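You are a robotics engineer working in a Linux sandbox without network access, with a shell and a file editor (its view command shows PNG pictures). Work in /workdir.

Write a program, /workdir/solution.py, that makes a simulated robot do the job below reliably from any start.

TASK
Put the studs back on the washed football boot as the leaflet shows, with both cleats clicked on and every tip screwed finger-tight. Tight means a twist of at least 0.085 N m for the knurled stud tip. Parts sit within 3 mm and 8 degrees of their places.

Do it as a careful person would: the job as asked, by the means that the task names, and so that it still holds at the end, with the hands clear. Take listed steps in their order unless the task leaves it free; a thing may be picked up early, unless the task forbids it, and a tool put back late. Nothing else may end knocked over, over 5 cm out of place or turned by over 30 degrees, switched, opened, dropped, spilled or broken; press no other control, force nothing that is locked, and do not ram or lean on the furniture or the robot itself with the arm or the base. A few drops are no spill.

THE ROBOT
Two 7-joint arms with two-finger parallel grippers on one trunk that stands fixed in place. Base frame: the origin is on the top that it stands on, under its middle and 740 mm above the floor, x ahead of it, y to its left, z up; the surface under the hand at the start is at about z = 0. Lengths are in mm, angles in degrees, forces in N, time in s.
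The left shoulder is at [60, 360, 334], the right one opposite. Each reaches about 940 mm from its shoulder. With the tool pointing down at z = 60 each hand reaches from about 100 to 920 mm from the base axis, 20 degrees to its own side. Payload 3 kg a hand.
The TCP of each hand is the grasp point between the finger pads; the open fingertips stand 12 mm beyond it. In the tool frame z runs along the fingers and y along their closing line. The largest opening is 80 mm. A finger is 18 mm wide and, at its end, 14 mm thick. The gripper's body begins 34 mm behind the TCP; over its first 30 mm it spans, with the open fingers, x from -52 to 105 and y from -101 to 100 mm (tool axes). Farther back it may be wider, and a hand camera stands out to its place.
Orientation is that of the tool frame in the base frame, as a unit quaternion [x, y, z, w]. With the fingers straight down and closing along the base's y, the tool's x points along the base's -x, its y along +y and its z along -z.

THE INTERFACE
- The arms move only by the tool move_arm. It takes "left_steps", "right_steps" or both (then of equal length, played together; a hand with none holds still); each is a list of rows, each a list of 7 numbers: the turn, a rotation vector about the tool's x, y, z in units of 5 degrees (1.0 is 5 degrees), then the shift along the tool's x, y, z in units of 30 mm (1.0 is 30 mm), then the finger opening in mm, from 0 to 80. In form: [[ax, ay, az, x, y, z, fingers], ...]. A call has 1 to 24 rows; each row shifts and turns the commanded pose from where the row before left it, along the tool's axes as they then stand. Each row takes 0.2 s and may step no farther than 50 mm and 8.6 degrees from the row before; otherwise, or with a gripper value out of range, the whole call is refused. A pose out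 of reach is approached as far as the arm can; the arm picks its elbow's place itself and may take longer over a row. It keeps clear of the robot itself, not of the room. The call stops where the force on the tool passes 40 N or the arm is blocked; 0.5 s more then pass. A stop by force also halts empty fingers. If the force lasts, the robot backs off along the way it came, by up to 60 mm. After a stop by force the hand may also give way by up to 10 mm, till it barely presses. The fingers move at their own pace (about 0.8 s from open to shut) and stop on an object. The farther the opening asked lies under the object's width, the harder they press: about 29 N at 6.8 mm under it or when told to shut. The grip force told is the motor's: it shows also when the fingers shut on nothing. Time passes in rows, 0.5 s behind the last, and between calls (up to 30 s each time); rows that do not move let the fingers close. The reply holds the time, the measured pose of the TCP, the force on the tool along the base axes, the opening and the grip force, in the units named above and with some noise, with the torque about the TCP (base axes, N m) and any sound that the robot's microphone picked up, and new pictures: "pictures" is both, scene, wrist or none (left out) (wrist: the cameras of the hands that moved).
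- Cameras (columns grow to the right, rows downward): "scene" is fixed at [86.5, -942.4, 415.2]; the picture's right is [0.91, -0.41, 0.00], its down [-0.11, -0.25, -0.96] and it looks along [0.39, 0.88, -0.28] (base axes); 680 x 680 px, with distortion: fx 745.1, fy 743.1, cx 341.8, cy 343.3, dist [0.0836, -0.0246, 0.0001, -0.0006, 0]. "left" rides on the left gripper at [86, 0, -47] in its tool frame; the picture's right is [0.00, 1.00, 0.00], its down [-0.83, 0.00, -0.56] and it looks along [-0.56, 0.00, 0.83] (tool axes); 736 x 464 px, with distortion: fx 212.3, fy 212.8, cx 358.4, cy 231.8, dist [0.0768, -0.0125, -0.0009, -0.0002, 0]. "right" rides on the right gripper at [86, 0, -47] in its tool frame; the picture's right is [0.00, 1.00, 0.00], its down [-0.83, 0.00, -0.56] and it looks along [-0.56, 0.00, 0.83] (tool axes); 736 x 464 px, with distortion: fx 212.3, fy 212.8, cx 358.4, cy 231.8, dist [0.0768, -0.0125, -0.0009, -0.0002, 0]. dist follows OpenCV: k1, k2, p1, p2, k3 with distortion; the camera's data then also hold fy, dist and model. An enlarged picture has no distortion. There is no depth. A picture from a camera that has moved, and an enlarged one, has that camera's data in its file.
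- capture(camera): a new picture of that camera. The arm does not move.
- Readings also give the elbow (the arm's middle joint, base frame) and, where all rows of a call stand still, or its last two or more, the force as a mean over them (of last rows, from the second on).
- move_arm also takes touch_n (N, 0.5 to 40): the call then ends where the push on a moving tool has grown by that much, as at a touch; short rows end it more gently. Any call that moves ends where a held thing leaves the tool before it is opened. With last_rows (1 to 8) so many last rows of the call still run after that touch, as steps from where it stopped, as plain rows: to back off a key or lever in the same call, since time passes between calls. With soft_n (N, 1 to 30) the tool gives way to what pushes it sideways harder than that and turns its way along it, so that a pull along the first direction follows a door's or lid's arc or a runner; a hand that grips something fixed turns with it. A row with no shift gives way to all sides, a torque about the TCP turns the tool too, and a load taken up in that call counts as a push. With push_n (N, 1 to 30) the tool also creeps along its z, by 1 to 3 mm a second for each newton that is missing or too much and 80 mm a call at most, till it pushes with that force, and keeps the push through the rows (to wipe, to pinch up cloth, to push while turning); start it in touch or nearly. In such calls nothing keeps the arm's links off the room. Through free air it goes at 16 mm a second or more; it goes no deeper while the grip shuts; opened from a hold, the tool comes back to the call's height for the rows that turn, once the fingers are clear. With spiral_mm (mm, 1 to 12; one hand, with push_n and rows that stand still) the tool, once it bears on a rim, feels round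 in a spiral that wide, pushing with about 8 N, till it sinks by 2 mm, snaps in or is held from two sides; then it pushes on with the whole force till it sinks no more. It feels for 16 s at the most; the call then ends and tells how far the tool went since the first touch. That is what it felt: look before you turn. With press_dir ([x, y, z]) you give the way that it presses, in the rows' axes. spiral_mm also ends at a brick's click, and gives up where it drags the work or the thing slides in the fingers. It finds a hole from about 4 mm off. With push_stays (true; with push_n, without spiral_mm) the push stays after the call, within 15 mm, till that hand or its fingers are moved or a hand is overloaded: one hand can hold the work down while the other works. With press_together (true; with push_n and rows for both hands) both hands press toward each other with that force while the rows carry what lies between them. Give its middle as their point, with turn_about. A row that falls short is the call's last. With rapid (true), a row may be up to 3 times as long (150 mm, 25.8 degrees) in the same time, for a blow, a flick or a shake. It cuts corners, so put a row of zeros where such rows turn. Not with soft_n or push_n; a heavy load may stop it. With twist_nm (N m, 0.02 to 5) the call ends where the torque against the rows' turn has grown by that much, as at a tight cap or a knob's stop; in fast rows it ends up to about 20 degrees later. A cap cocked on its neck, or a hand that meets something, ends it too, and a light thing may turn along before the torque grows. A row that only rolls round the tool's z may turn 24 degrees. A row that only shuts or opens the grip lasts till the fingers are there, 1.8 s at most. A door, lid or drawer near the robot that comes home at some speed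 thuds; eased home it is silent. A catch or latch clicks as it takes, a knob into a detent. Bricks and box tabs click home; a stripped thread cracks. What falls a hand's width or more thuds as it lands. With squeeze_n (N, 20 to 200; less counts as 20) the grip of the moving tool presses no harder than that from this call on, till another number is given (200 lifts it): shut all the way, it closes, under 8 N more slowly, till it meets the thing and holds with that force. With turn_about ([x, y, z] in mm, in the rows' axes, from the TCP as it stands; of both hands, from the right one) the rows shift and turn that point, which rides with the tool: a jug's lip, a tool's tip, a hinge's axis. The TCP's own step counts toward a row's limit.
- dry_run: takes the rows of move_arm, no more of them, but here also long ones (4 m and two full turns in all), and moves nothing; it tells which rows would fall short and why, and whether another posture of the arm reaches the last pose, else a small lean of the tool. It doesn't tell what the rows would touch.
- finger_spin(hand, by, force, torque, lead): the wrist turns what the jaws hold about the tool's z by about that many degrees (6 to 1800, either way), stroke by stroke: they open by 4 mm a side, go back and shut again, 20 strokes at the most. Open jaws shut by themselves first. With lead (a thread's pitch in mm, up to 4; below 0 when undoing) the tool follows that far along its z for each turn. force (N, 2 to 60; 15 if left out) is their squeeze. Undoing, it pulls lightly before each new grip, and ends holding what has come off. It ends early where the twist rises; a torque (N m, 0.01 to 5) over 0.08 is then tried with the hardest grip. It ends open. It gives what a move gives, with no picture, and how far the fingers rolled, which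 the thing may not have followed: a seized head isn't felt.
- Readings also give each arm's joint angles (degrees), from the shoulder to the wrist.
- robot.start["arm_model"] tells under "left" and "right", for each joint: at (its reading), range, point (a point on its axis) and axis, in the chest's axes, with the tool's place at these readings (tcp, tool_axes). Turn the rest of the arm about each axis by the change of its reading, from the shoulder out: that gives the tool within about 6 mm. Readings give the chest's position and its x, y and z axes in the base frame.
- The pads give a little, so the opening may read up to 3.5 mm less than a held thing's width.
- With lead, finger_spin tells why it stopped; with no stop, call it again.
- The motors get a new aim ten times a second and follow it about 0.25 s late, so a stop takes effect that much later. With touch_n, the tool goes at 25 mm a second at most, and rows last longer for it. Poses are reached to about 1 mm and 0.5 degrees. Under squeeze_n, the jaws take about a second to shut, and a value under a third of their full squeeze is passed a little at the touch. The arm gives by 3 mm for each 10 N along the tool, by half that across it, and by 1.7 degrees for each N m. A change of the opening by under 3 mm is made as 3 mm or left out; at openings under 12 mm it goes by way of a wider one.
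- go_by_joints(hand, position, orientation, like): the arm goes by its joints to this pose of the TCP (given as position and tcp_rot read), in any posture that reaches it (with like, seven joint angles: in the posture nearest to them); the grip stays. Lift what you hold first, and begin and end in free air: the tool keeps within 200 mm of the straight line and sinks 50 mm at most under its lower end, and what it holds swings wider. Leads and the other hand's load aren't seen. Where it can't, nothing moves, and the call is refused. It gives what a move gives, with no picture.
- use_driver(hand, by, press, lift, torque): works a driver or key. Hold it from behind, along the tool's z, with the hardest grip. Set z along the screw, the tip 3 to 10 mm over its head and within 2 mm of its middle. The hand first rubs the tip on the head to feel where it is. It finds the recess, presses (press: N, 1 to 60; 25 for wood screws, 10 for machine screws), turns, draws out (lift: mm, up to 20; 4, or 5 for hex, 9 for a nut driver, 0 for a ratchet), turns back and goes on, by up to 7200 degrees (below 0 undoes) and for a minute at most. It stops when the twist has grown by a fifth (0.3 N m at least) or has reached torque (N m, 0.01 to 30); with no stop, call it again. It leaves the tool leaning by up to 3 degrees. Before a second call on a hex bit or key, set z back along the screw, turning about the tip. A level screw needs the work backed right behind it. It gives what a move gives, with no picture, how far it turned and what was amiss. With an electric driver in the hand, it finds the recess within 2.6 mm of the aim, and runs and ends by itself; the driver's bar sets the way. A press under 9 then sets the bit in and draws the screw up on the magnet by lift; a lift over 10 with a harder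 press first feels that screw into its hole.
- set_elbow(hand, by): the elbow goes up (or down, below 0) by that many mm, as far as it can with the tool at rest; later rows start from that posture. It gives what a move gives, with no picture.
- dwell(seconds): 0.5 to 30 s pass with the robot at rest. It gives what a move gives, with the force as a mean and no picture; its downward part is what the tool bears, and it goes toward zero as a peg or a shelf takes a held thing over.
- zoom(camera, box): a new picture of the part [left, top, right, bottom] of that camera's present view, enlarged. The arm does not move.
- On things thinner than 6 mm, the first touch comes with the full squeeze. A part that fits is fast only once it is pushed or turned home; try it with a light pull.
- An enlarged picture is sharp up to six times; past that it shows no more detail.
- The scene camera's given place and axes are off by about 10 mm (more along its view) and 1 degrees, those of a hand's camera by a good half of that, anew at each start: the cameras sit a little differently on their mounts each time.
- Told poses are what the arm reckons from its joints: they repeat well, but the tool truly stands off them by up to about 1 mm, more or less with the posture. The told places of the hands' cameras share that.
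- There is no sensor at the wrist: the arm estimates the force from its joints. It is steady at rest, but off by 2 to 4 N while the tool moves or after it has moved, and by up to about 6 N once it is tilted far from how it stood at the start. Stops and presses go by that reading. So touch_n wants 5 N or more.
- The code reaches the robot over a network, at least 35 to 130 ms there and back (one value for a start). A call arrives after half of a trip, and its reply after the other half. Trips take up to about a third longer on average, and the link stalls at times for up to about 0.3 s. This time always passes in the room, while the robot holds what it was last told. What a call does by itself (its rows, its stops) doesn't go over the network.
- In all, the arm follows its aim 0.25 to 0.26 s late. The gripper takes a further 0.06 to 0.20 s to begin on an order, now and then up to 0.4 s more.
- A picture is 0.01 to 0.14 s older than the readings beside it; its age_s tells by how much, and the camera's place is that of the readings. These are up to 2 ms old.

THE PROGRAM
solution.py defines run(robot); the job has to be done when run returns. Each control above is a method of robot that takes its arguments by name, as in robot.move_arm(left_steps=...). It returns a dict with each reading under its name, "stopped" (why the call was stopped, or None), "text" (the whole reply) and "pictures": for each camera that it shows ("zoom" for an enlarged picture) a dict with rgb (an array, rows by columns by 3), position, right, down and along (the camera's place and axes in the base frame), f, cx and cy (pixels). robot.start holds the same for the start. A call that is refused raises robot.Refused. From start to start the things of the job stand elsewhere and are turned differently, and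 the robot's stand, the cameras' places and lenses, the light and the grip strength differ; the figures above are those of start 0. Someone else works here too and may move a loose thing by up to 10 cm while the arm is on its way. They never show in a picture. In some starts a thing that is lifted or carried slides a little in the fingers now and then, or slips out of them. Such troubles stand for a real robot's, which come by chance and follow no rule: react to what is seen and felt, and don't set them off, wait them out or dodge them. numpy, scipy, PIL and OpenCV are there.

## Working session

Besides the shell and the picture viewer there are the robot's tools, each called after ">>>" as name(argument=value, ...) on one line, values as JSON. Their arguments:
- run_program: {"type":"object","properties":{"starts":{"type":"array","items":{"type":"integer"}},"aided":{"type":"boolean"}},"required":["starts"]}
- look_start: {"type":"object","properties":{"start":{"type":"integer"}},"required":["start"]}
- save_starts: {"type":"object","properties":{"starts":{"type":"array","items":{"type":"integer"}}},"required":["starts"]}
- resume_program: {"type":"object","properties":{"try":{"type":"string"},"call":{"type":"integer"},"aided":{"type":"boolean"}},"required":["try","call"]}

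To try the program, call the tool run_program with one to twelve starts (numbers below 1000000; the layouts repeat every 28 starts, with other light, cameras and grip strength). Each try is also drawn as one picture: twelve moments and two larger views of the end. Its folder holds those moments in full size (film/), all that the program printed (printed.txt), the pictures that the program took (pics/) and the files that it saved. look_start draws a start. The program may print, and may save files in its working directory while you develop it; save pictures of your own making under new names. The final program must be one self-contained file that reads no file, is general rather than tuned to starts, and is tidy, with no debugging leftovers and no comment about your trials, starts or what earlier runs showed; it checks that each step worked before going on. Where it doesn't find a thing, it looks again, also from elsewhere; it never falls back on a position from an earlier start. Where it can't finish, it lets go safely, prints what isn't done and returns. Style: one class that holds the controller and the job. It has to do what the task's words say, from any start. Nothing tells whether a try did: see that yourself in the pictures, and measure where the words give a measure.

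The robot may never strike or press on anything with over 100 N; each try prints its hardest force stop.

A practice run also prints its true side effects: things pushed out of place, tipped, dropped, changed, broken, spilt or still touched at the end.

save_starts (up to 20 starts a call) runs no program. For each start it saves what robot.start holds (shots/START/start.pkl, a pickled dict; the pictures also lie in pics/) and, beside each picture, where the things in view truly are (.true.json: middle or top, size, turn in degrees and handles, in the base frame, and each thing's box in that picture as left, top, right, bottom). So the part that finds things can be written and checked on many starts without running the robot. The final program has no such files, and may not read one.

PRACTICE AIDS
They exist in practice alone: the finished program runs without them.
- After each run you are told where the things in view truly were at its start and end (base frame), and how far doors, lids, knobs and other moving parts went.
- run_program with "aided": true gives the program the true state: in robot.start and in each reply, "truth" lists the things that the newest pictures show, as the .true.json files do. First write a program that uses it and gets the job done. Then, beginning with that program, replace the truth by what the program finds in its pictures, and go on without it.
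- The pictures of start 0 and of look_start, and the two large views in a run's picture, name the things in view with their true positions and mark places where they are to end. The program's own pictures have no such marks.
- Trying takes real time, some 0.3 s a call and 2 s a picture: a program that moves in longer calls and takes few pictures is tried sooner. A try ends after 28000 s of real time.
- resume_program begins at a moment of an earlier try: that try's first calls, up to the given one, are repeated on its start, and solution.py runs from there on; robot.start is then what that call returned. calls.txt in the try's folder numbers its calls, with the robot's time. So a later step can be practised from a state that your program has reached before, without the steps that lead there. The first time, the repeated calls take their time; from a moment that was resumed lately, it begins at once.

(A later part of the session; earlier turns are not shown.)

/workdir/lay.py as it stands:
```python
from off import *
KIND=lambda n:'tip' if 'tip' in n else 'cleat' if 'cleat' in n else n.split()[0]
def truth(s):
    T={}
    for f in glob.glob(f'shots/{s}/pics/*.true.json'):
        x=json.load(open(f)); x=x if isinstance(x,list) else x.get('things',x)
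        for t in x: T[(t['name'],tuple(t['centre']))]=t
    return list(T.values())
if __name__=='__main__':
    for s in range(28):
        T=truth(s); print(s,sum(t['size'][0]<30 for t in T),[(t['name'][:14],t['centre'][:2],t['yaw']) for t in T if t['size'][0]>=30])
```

```bash
cd /workdir && wc -l job.py dbg.py mock.py && cat mk.sh
```

```text
  1773 job.py
   103 dbg.py
    95 mock.py
  1971 total
#!/bin/bash
cat job.py dbg.py $1 > solution.py
```

```bash
cd /workdir && sed -n 1,520p job.py
```

```text
"""Puts the cleats, collars and tips back on a football boot that stands sole up.

Lengths are in mm, angles in degrees; places are in the base frame unless a name says otherwise.
"""
import itertools
from collections import Counter

import cv2
import numpy as np
from scipy.optimize import least_squares, minimize
from scipy.spatial import ConvexHull
from scipy.spatial.distance import cdist
from scipy.spatial.transform import Rotation

HANDS = ("left", "right")
UP = np.array([0.0, 0.0, 1.0])

# The arms: link offsets in each link's own axes, and the signs that mirror the left arm's joints.
UPPER_ARM = np.array([82.5, 0.0, 316.0])
FOREARM = np.array([-82.5, 0.0, 384.0])
WRIST = np.array([-88.0, 0.0, 207.0])
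MIRROR = {"left": np.array([-1, 1, -1, 1, -1, 1, -1]), "right": np.ones(7)}
# How far the fingertips stand beyond the TCP, and the opening under which the fingers are empty.
FINGERTIP = 12.0
EMPTY = 3.5
# The posture of an idle arm, and a place of work that is near neither arm's base.
PARKED = np.array([0.0, -40, 0, 65, 0, 90, -30])
AFAR = np.array([700.0, 0, 0])
# Balls (x, y, z, radius) that enclose a hand with its camera, in the tool frame.
PALM = np.array([[0, y, z, 48] for y in (-65, 0, 65) for z in (-60, -110)]
                + [[0, -35, -10, 32], [0, 35, -10, 32], [90, 0, -67, 24], [50, 0, -80, 24]], float)

# The leaflet: the lean of its face, and its green drawings as (across, up the face, half width, half height).
LEAFLET_LEAN = np.radians(63.0)
DRAWINGS = np.array([[152, 197, 46, 19], [58, 182, 48, 27], [-67, 174, 37, 23], [-173, 170, 24, 23],
                     [134, 51, 68, 30], [32, 39, 38, 27], [-53, 74, 48, 20], [-151, 68, 47, 16]])

# The wooden boards and the plate of the boot's stand (length, width, height), and the shoulders of the peg board's pins.
BOARDS = {"peg board": (200, 100, 12), "block": (150, 100, 18)}
PLATE = (100, 154, 10)
PINS = np.array([[x, y, 16.0] for x in (-75, -25, 25, 75) for y in (-25, 25)])

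# The boot, from its middle, with the heel toward +y: its seats, the height of a bush's rim and of the sole, the
# stand's bolts, and sections of its body as (y, half width, level where it narrows, underside, half width there).
BUSHES = np.array([[-21, 91, 150.0], [21, 91, 150.0], [-28, -5, 146.4], [28, -5, 146.4],
                   [-29, -50, 146.4], [29, -50, 146.4]])
PEGS = np.array([[0, -27, 147.3], [-3, -90, 147.3]])
SEATS = np.vstack([BUSHES, PEGS])
RIM = 1.1
SOLE = 141.0
DECK = 143.5
BOLTS = np.array([[x, y, 12] for x in (-38, 38) for y in (-9, 119)])
SECTIONS = [(-131, 8, 115, 110, 4), (-120, 25, 116, 105, 14), (-100, 38, 118, 97, 16), (-70, 46, 116, 86, 18),
            (-45, 48, 112, 75, 20), (-20, 46, 106, 63, 20), (10, 43, 98, 41, 18), (80, 39, 98, 42, 23),
            (100, 37, 98, 42, 20), (115, 29, 98, 43, 13), (125, 16, 100, 55, 6), (130, 6, 100, 95, 3)]

# The leaflet's steps, in their order.
STEPS = [(kind, seat) for kind, seats in (("cleat", PEGS), ("orange", BUSHES[:2]), ("tip", BUSHES[:2]),
                                          ("white", BUSHES[2:]), ("tip", BUSHES[2:])) for seat in seats]
NAMES = {"cleat": "cleat", "orange": "orange collar", "white": "white collar", "tip": "tip"}
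# How far the top of each part stands over its seat's top when it is home, and by how much that may be missed.
TOPS = {"cleat": 10.0, "orange": 4.1, "white": 4.1, "tip": 14.5}
SEATED = 1.3
# Screwing: the thread's pitch, and the twists (N m) that are asked for, the second if the fingers slip at the first.
PITCH = 0.8
TWISTS = (0.105, 0.09)
# Rolls of the tool, to and fro, that ease a part onto its seat.
WRIGGLE = (13, 13, -13, -13, -13, -13, 13, 13)
# Grips at the table: tilts of the tool, veerings of the way out of a cramped one, and the most that a roomy one costs.
TILTS = (0, 8, -8, 16, -16, 24, -24, -30, 30, -36, 37, 44, 47, 50, 55, 60)
VEERS = [size * np.array([x, y, 0]) for size in (0.15, 0.4) for x in (-1, 0, 1) for y in (-1, 0, 1)]
ROOMY = 4.0
# Places to look down on, from the boot's middle, in rounds.
LOOKOUTS = [np.array([[-100, 0], [70, 250], [120, 0], [70, -250]]),
            np.array([[-90, 170], [170, 150], [170, -150], [-90, -170]]),
            np.array([[20, 430], [230, 380], [300, 100], [20, -430]])]
# Places on the stand's plate that the boot hides from above, and the merit of a listed part that was seen closely.
NOOKS = np.array([[x, y, 0] for x in (-30, 30) for y in range(15, 110, 18)])
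SURE = 2.0

# The parts: (radius, height) outlines about their middles; the tilts at which they can rest; the height of the
# body that the pads take; how far above a standing part's foot the fingertips stay; the opening that they read.
SHAPES = {
    "cleat": {"profile": np.array([[0, -1], [3.2, -1], [3.2, -7], [6.5, -7], [6.95, -6.5], [6.95, 1], [4.3, 6.95],
                                   [0, 6.95]]),
              "tilts": (0, 90, 113, 180), "grip": -3.0, "fingertips": 1.5, "width": 12.8},
    "orange": {"profile": np.array([[5.5, -4.3], [6.2, -5], [8.3, -5], [8.95, -4.3], [8.95, 4.3], [8.3, 5], [6.2, 5],
                                    [5.5, 4.3]]),
               "tilts": (0, 90), "grip": 0.0, "fingertips": 2.0, "width": 16.7},
    "white": {"profile": np.array([[5.5, -2.8], [6.2, -3.5], [8.3, -3.5], [8.95, -2.8], [8.95, 2.8], [8.3, 3.5],
                                   [6.2, 3.5], [5.5, 2.8]]),
              "tilts": (0, 90), "grip": 0.0, "fingertips": 1.3, "width": 16.7},
    "tip": {"profile": np.array([[0, -8], [2.45, -8], [2.45, -2.5], [6.85, -2.5], [6.85, 5.5], [4.4, 8], [0, 8]]),
            "tilts": (0, 51, 90, 135, 180), "grip": 1.5, "fingertips": 6.8, "width": 12.6},
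}


class Trouble(Exception):
    """A step did not work."""


class BootJob:
    """The controller of both arms and the job."""

    def __init__(self, robot):
        self.robot = robot
        self.state = robot.start
        model = robot.start["arm_model"]
        self.shoulder = {h: np.add(robot.start["chest position"], model[h]["point"][1]) for h in HANDS}
        self.limits = {h: np.array(model[h]["range"], float) for h in HANDS}
        self.opening = dict.fromkeys(HANDS, 80.0)
        self.mount = {h: np.zeros(6) for h in HANDS}
        self.lens = {h: self.lens_in_tool(h) for h in HANDS}
        self.tint = {h: np.ones(3, np.float32) for h in HANDS}
        self.sole = {}
        self.boot = None
        self.leaflet = None
        self.boards = {}
        self.loose = []
        self.blanks = []
        self.lost = []
        self.failed = []
        self.memo = {}
        self.dice = np.random.default_rng(0)
        self.done = {}
        self.begun = set()
        self.doubted = set()
        self.adrift = False
        self.snapped = False
        self.underway = None
        self.held = dict.fromkeys(HANDS)
        self.inside = dict.fromkeys(HANDS)
        self.shell, self.finger = self.gripper_shell(), self.finger_shell()
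        self.hulls = self.hull_planes(SECTIONS[:6]), self.hull_planes(SECTIONS[5:])

    # ------------------------------------------------------------------ geometry

    @staticmethod
    def turn(axis, degrees):
        """Rotation matrices about the axis 0, 1 or 2, for an angle or an array of angles."""
        angle = np.radians(np.asarray(degrees, float))
        i, j = (axis + 1) % 3, (axis + 2) % 3
        matrix = np.zeros(angle.shape + (3, 3))
        matrix[..., axis, axis] = 1
        matrix[..., i, i] = matrix[..., j, j] = np.cos(angle)
        matrix[..., j, i] = np.sin(angle)
        matrix[..., i, j] = -np.sin(angle)
        return matrix

    def attitude(self, yaw, tilt=0.0, bank=0.0):
        """The tool pointing down, turned by yaw, tilted about its closing line (above 0 lifts the camera) and banked."""
        return self.turn(2, yaw) @ self.turn(1, 180 + tilt) @ self.turn(0, bank)

    @staticmethod
    def unit(vector):
        return vector / np.maximum(np.linalg.norm(vector, axis=-1, keepdims=True), 1e-9)

    @staticmethod
    def angle_between(first, second):
        return np.degrees(Rotation.from_matrix(first.T @ second).magnitude())

    # ------------------------------------------------------------------ kinematics

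    def links(self, hand, joints):
        """Places of elbow, wrist and TCP, and the axes of each link, for rows of joint angles."""
        angles = np.atleast_2d(joints) * MIRROR[hand]
        axes = list(itertools.accumulate((self.turn(2 - k % 2, angles[:, k]) for k in range(7)), np.matmul))
        elbow = self.shoulder[hand] + axes[2] @ UPPER_ARM
        wrist = elbow + axes[3] @ FOREARM
        return elbow, wrist, wrist + axes[5] @ WRIST, axes

    def postures(self, hand, place, axes, margin=5.0):
        """Rows of joint angles that reach a pose, found for a fine series of angles of the last joint."""
        last = np.arange(-209.0, 209.0, 1.5)
        sixth = axes @ self.turn(2, -last)
        reach = place - sixth @ WRIST - self.shoulder[hand]
        upper, fore = np.linalg.norm(UPPER_ARM), np.linalg.norm(FOREARM)
        straight = np.arctan2(UPPER_ARM[0], UPPER_ARM[2]) - np.arctan2(FOREARM[0], FOREARM[2])
        found = []
        with np.errstate(invalid="ignore"):
            bend = np.degrees(straight + np.arccos(((reach ** 2).sum(1) - upper ** 2 - fore ** 2) / (2 * upper * fore)))
            in_fourth = self.turn(1, -bend) @ UPPER_ARM + FOREARM
            in_sixth = np.einsum("nji,nj->ni", sixth, reach)
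            sine = np.degrees(np.arcsin(-in_sixth[:, 1] / in_fourth[:, 0]))
            for roll in (sine, 180 - sine):
                pitch = np.degrees(np.arctan2(in_fourth[:, 0] * np.cos(np.radians(roll)), in_fourth[:, 2])
                                   - np.arctan2(in_sixth[:, 0], in_sixth[:, 2]))
                third = sixth @ self.turn(1, -pitch) @ self.turn(2, -roll) @ self.turn(1, -bend)
                for sign in (1, -1):
                    first_three = np.degrees([np.arctan2(sign * third[:, 1, 2], sign * third[:, 0, 2]),
                                              sign * np.arccos(third[:, 2, 2]),
                                              np.arctan2(sign * third[:, 2, 1], -sign * third[:, 2, 0])])
                    angles = (np.array([*first_three, bend, roll, pitch]).T + 180) % 360 - 180
                    found.append(np.c_[angles, last] * MIRROR[hand])
        found = np.vstack(found)
        low, high = self.limits[hand].T
        return found[((found > low + margin) & (found < high - margin)).all(1)]

    def strain(self, hand, joints):
        """How awkward postures are: a swung elbow, a rolled forearm and joints near their limits count."""
        joints = np.atleast_2d(joints)
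        low, high = self.limits[hand].T
        room = np.minimum(joints - low, high - joints)
        near = (np.clip(1 - room / [25, 25, 25, 14, 25, 25, 30], 0, None) ** 2).sum(1)
        return (joints[:, 0] / 150) ** 4 + (joints[:, 2] / 70) ** 2 + (joints[:, 4] / 70) ** 2 + 4 * near

    def follow(self, hand, joints, poses):
        """The postures that carry one posture on through nearby poses, till a limit is in the way."""
        chain = [joints]
        low, high = self.limits[hand].T
        for place, goal in poses:
            for _ in range(3):
                elbow, wrist, tcp, axes = self.links(hand, joints)
                hinges = np.array([axes[k][0][:, 2 - k % 2] for k in range(7)]) * MIRROR[hand][:, None]
                levers = tcp - np.vstack([[self.shoulder[hand]] * 3, elbow, wrist, wrist, tcp])
                jacobian = np.c_[np.cross(hinges, levers), 300 * hinges].T
                miss = np.r_[place - tcp[0], 300 * Rotation.from_matrix(goal @ axes[6][0].T).as_rotvec()]
                joints = joints + np.degrees(np.linalg.pinv(jacobian) @ miss)
            if np.linalg.norm(miss) > 1 or (joints < low + 3).any() or (joints > high - 3).any() \
                    or abs(joints - chain[-1]).max() > 15:
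                break
            chain.append(joints)
        return np.array(chain)

    # ------------------------------------------------------------------ clearances

    @staticmethod
    def box_points(low, high, spacing):
        """Points on the faces of a box."""
        counts = [int(np.ceil((b - a) / spacing)) + 1 for a, b in zip(low, high)]
        grid = np.array(list(itertools.product(*map(np.linspace, low, high, counts))))
        return grid[((grid == low) | (grid == high)).any(1)]

    def gripper_shell(self):
        """Points on the gripper's body, its fittings and its camera, in the tool frame."""
        body = self.box_points([-1, -102, -104], [1, 102, -34], 14)
        body = np.vstack([np.c_[share * np.interp(body[:, 2], [-104, -34], [30, 20]), body[:, 1:]][
            (abs(share) == 1) | (body[:, 2] == -34) | (abs(body[:, 1]) == 102)] for share in (-1, -0.33, 0.33, 1)])
        camera = self.box_points([-13, -14, -13], [13, 14, 13], 13) @ self.turn(1, 34) + [91.5, 0, -67.5]
        rod = np.linspace([30, 0, -90], [80, 0, -68], 5)
        flange = [[45 * np.cos(a), 45 * np.sin(a), z] for a in np.radians(range(0, 360, 20)) for z in (-107, -125, -143, -160)]
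        return np.unique(np.vstack([body, camera, rod, flange, self.box_points([-53, -17, -81], [-31, 17, -45], 12),
                                    self.box_points([-42, -91, -145], [42, -45, -108], 23),
                                    self.box_points([-6, 45, -128], [6, 104, -104], 20)]), axis=0)

    def finger_shell(self):
        """Points on one finger when the gripper is shut, in the tool frame."""
        pad = [(x, y, z) for x in range(-9, 10, 3) for y in (0, 7.25, 14.5) for z in range(-6, 13, 3)
               if abs(x) == 9 or z == FINGERTIP]
        return np.vstack([pad, self.box_points([-10, 10, -34], [10, 26, -20], 20), [[-10, 21, -13], [10, 21, -13]]])

    def hand_points(self, opening):
        """Points on the whole hand at this opening, in the tool frame."""
        finger = self.finger + [0, opening / 2, 0]
        return np.vstack([self.shell, finger, finger * [1, -1, 1]])

    def arm_balls(self, hand, joints):
        """Balls that enclose the moving links: their middles for each posture, and their radii."""
        elbow, wrist, tcp, axes = self.links(hand, joints)
        shoulder = np.broadcast_to(self.shoulder[hand], elbow.shape)
        layout = [(shoulder, 1, [0, 55, 0], 68), (shoulder, 1, [0, -55, 0], 68), (shoulder, 1, [0, 0, 100], 72),
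                  (shoulder, 2, [0, 0, 190], 68), (shoulder, 2, [35, 0, 255], 72),
                  (elbow, 3, [0, 50, 0], 64), (elbow, 3, [0, -50, 0], 64), (elbow, 3, [-55, 0, 65], 72),
                  (wrist, 4, [0, 0, -255], 64), (wrist, 4, [0, 0, -190], 66),
                  *[(wrist, 4, [0, y, z], 50) for y in (-65, 0, 65) for z in (-130, -65)],
                  *[(wrist, 4, [0, y, 0], 50) for y in (-75, -30, 30, 75)],
                  (wrist, 5, [-44, 0, 0], 52), (tcp, 6, [0, 0, -190], 50), (tcp, 6, [0, 0, -235], 50)]
        return (np.stack([origin + axes[link] @ offset for origin, link, offset, _ in layout], axis=1),
                np.array([radius for *_, radius in layout], float))

    @staticmethod
    def box_distance(points, low, high):
        beyond = np.maximum(np.subtract(low, points), np.subtract(points, high))
        return np.linalg.norm(np.maximum(beyond, 0), axis=-1) + np.minimum(beyond.max(-1), 0)

    @staticmethod
    def rod_distance(points, start, end, radius):
        start, span = np.asarray(start, float), np.subtract(end, start)
        share = np.clip((points - start) @ span / (span @ span), 0, 1)
        return np.linalg.norm(points - start - share[..., None] * span, axis=-1) - radius

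    def local(self, points, pose):
        """Points in the frame of a thing that stands on the table at (x, y, yaw)."""
        return (points - [pose[0], pose[1], 0]) @ self.turn(2, pose[2])

    def placed(self, points, pose):
        """Points of a thing's own frame in the base frame."""
        return points @ self.turn(2, -pose[2]) + [pose[0], pose[1], 0]

    @staticmethod
    def hull_planes(sections):
        """The planes that bound the boot's body between these sections."""
        corners = [(side * x, y, z) for y, width, level, underside, narrow in sections for side in (-1, 1)
                   for x, z in ((width, SOLE), (width, level), (narrow, underside))]
        return np.unique(ConvexHull(corners).equations.round(3), axis=0)

    def boot_distance(self, points):
        """Distance to the boot and its post."""
        own = self.local(points, self.boot)
        found = np.minimum(self.box_distance(own, [-48, -131, 41], [48, 130, SOLE]),
                           self.box_distance(own, [-10, 49, 0], [10, 81, 60]))
        near = own[found < 30]
        body = np.min([(near @ planes[:, :3].T + planes[:, 3]).max(1) for planes in self.hulls], axis=0)
        found[found < 30] = np.maximum(found[found < 30], np.minimum(body, self.box_distance(near, [-10, 49, 0], [10, 81, 60])))
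        return found

    def stud_distance(self, points):
        """Distance to the space that the studs take up."""
        if self.boot is None:
            return np.full(points.shape[:-1], 99.0)
        return self.box_distance(self.local(points, self.boot), [-38, -100, 140], [38, 100, 164])

    def seat_distance(self, points):
        """Distance to the single bushes and pegs, with what may be on them."""
        found = self.stud_distance(points)
        near = found < 26
        if near.any():
            latest = {tuple(seat): kind for kind, seat in STEPS if (kind, *seat) in self.begun}
            own, kinds = self.local(points[near], self.boot), [latest.get(tuple(seat)) for seat in SEATS]
            beside = cdist(own[:, :2], SEATS[:, :2]) - [10.5 if kind else 6.5 for kind in kinds]
            above = own[:, 2:] - SEATS[:, 2] - [TOPS.get(kind, RIM) + 1.5 for kind in kinds]
            found[near] = np.maximum(beside, above).min(1)
        return found

    def leaflet_distance(self, points):
        """Distance to the leaflet, taken as a solid wedge whose face rises from the frame's y axis."""
        own = self.local(points, self.leaflet)
        face = own[..., 2] * np.cos(LEAFLET_LEAN) - own[..., 0] * np.sin(LEAFLET_LEAN)
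        return np.maximum(face, self.box_distance(own, [0, -212, -20], [200, 212, 267]))

    def room_distance(self, points):
        """Distance to the tall things: wall, camera mast, arm bases, boot and leaflet."""
        found = [self.rod_distance(points, [-10, 0, 0], [-10, 0, 40], 62),
                 self.box_distance(points, [-125, -30, 80], [68, 30, 112]),
                 self.rod_distance(points, [-20, 0, 110], [-200, 0, 800], 30),
                 self.box_distance(points, [-260, -90, 800], [-50, 90, 1000])]
        if self.boot is not None:
            found += [self.boot[0] + 480 - points[..., 0], self.boot_distance(points),
                      np.maximum(self.boot[1] + 720 - points[..., 1], points[..., 2] - 280)]
        if self.leaflet is not None:
            found.append(self.leaflet_distance(points))
        else:
            found.append(np.maximum(points[..., 2] - 275, 330 - points[..., 0]))
        return np.minimum.reduce(found)

    def base_distance(self, hand, points):
        """Distance to the fixed foot and the column of an arm."""
        x, y, z = self.shoulder[hand]
        return np.minimum(self.rod_distance(points, [x, y, 0], [x, y, z], 70),
                          self.box_distance(points, [x - 155, y - 97, -20], [x - 15, y + 97, 25]))

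    def base_room(self, points):
        """Distance to the space that the robot keeps free of hands around the bases of its arms."""
        return np.minimum(*(self.base_distance(hand, points) for hand in HANDS)) - 33

    def slabs(self):
        """The poses and sizes of the boards and of the plate of the boot's stand."""
        plate = np.r_[self.placed(np.array([0, 55, 0]), self.boot)[:2], self.boot[2]]
        return [(pose, BOARDS[name]) for name, pose in self.boards.items()] + [(plate, PLATE)]

    def slab_distance(self, points):
        halves = [(pose, np.divide(size, [2, 2, 1])) for pose, size in self.slabs()]
        return np.minimum.reduce([self.box_distance(self.local(points, pose), -half, half) for pose, half in halves])

    def pins(self):
        return self.placed(PINS, self.boards["peg board"]) if "peg board" in self.boards else PINS[:0]

    def low_distance(self, points, spare=None):
        """Distance to the slabs, the stand's bolts, the pins and the loose parts, but for those at the spared place."""
        small = [at for at in (*(part["at"] for part in self.loose), *self.pins() - 5 * UP)
                 if spare is None or np.linalg.norm((at - spare)[:2]) > 9]
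        small = np.vstack([*small, self.placed(BOLTS - 4 * UP, self.boot)])
        return np.minimum(cdist(points, small).min(1) - 10, self.slab_distance(points))

    def distances(self, points, spare=None):
        """The least distances of each set of points to the tall things, the arm bases, the seats and the low things."""
        low = np.full(points.shape[:-1], 30.0)
        if self.boot is not None:
            near = (points[..., 2] < 50) | (self.stud_distance(points) < 30)
            low[near] = self.low_distance(points[near], spare)
        return np.min([self.room_distance(points), self.base_room(points), self.seat_distance(points), low], axis=2)

    def hand_clearance(self, places, axes, opening):
        """The least distance of the hand to the tall things and the arm bases, for each pose."""
        points = np.einsum("nij,kj->nki", axes, self.hand_points(opening)) + places[:, None]
        return np.minimum(self.room_distance(points), self.base_room(points)).min(1)

    def arm_distances(self, hand, joints, partner):
        """The least distances of the arm's links, in each posture, to the room, its own base, its hand and the other arm."""
        balls, radii = self.arm_balls(hand, joints)
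        whole, whole_radii = self.all_balls(hand, joints)
        other = self.other(hand)
        room = np.minimum.reduce([self.room_distance(balls), self.stud_distance(balls) - 10, balls[..., 2] - 25,
                                  self.base_distance(other, balls) - 15])
        return np.array([(room - radii).min(1), (self.base_distance(hand, balls[:, 10:]) - 15 - radii[10:]).min(1),
                         self.ball_gap(whole[:, len(radii):], PALM[:, 3], balls[:, :5], radii[:5]) + 15,
                         self.ball_gap(whole, whole_radii, *self.all_balls(other, partner)) - 10])

    def arm_clearance(self, hand, joints, partner):
        return self.arm_distances(hand, joints, partner).min(0)

    def all_balls(self, hand, joints):
        """Balls that enclose the arm and its hand."""
        balls, radii = self.arm_balls(hand, joints)
        _, _, tcp, axes = self.links(hand, joints)
        palm = np.einsum("nij,kj->nki", axes[6], PALM[:, :3]) + tcp[:, None]
        return np.concatenate([balls, palm], axis=1), np.r_[radii, PALM[:, 3]]

    @staticmethod
    def ball_gap(first, first_radii, second, second_radii):
        gaps = np.linalg.norm(first[:, :, None] - second[:, None], axis=-1) - first_radii[:, None] - second_radii
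        return gaps.min((1, 2))

    def free_air(self, hand, joints):
        """For each posture on a journey, all the clearances of hand, load and arm; the last is that to the other arm."""
        _, _, tcp, axes = self.links(hand, joints)
        loaded = np.vstack([self.hand_points(self.opening[hand]), [0, 0, 22]])
        points = np.einsum("nij,kj->nki", axes[6], loaded) + tcp[:, None]
        return np.vstack([self.distances(points), points[..., 2].min(1) - 15,
                          self.arm_distances(hand, joints, self.joints(self.other(hand)))]).T

    # ------------------------------------------------------------------ moves

    @staticmethod
    def other(hand):
        return HANDS[hand == "left"]

    def joints(self, hand):
        return np.array(self.state[f"{hand}_joint angles"], float)

    def pose(self, hand):
        return (np.array(self.state[f"{hand}_position"], float),
                Rotation.from_quat(self.state[f"{hand}_tcp_rot"]).as_matrix())

    def call(self, control, **arguments):
        """Runs a control that moves the robot, keeps its readings, and notices a snap or a part that slips out."""
        self.state = getattr(self.robot, control)(**arguments)
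        self.snapped |= any(line.startswith("heard") and ("snap" in line or "click" in line)
                            for line in self.state["text"].splitlines())
        for hand, held in self.held.items():
            if held and self.state[f"{hand}_width"] < EMPTY:
                self.held[hand] = None
                self.lost.append(self.pose(hand)[0])
                raise Trouble(f"the {NAMES[held['kind']]} slipped out of the fingers")
        return self.state

    def route(self, hand, goal):
        """Postures that lead to the goal through free air: two trees grow toward each other from the journey's ends.

        Near an end, a clearance may be about as small as it is there.
        """
        ends = np.array([self.joints(hand), goal])
        end_gaps = self.free_air(hand, ends)

        def farthest(first, second):
            path = np.linspace(first, second, int(abs(second - first).max() / 2.5) + 2)
            away = np.maximum(abs(path[:, None] - ends).max(2, keepdims=True) - 5, 0)
            needed = np.minimum((end_gaps - 1.5 + margin / 50 * away).min(1), margin)
            for start in range(0, len(path), 8):
                tight = (self.free_air(hand, path[start:start + 8]) < needed[start:start + 8]).any(1)
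                if tight.any():
                    return path[max(start + tight.argmax() - 2, 0)]
            return second

        def grown(tree, aim):
            branch = min(tree, key=lambda branch: np.linalg.norm((branch[-1] - aim) * [1, 1, 1, 1, 1, 1, 0.3]))
            tree.append(branch + [farthest(branch[-1], aim)])
            return tree[-1]

        dice = self.dice
        for margin, rounds in ((25, 80), (14, 200), (8, 400)):
            trees = [[ends[0]]], [[ends[1]]]
            for step in range(rounds):
                side = step % 2
                joints = trees[side][max(dice.integers(len(trees[side]), size=2))][-1]
                if step < 5:
                    aim = self.shifted(hand, ends[side], [0, 80, 80, 200, 200][step] * UP, np.eye(3)) if step else ends[0]
                elif dice.uniform() < 0.6:
                    spin = Rotation.from_rotvec(dice.normal(0, 8, 3), degrees=True).as_matrix()
                    aim = self.shifted(hand, joints, dice.normal([10, 0, 50], 30), spin)
                else:
                    aim = joints + dice.normal(0, dice.choice([6, 15, 30]), 7) + dice.uniform(0, 0.6) * (PARKED - joints)
                here = grown(trees[side], np.clip(aim, *(self.limits[hand] + [10, -10]).T))
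                there = grown(trees[1 - side], here[-1])
                if (here[-1] == there[-1]).all():
                    nodes = (here[:-1] + there[::-1])[::1 - 2 * side]
                    chain = [0]
                    while chain[-1] < len(nodes) - 1:
                        chain.append(next((far for far in range(len(nodes) - 1, chain[-1] + 1, -1)
                                           if farthest(nodes[chain[-1]], nodes[far]) is nodes[far]), chain[-1] + 1))
                    return [nodes[k] for k in chain[1:]]
        raise Trouble(f"there is no free way for the {hand} arm")

    def shifted(self, hand, joints, shift, spin):
        """The nearest posture in which the tool is shifted and turned so, or else the same posture."""
        _, _, tcp, axes = self.links(hand, joints)
        options = self.postures(hand, tcp[0] + shift, spin @ axes[6][0], margin=8)
        return options[np.linalg.norm(options - joints, axis=1).argmin()] if len(options) else joints

    def legs(self, hand, goal):
        """The postures along a route, near enough to each other for the arm to keep to it."""
        nodes = [self.joints(hand), *self.route(hand, goal)]
        counts = np.ceil((abs(np.diff(nodes, axis=0)) / [50, 50, 50, 50, 70, 70, 110]).max(1) + 1e-6).astype(int)
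        return [joints for start, end, count in zip(nodes, nodes[1:], counts) for joints in np.linspace(start, end, count + 1)[1:]]

    def travel(self, hand, goal):
        """Takes the arm to a posture, and plans anew if it strays from its route."""
        legs = self.legs(hand, goal)
        for _ in range(40):
            joints = legs.pop(0)
            _, _, tcp, axes = self.links(hand, np.linspace(self.joints(hand), joints, 25)[1:])
            try:
                self.call("go_by_joints", hand=hand, position=tcp[-1].tolist(), like=joints.tolist(),
                          orientation=Rotation.from_matrix(axes[6][-1]).as_quat().tolist())
            except self.robot.Refused:
                self.sweep(hand, zip(tcp, axes[6]))
            if self.state["stopped"] or np.linalg.norm(self.pose(hand)[0] - tcp[-1]) > 10:
                break
            if not legs:
                return
```

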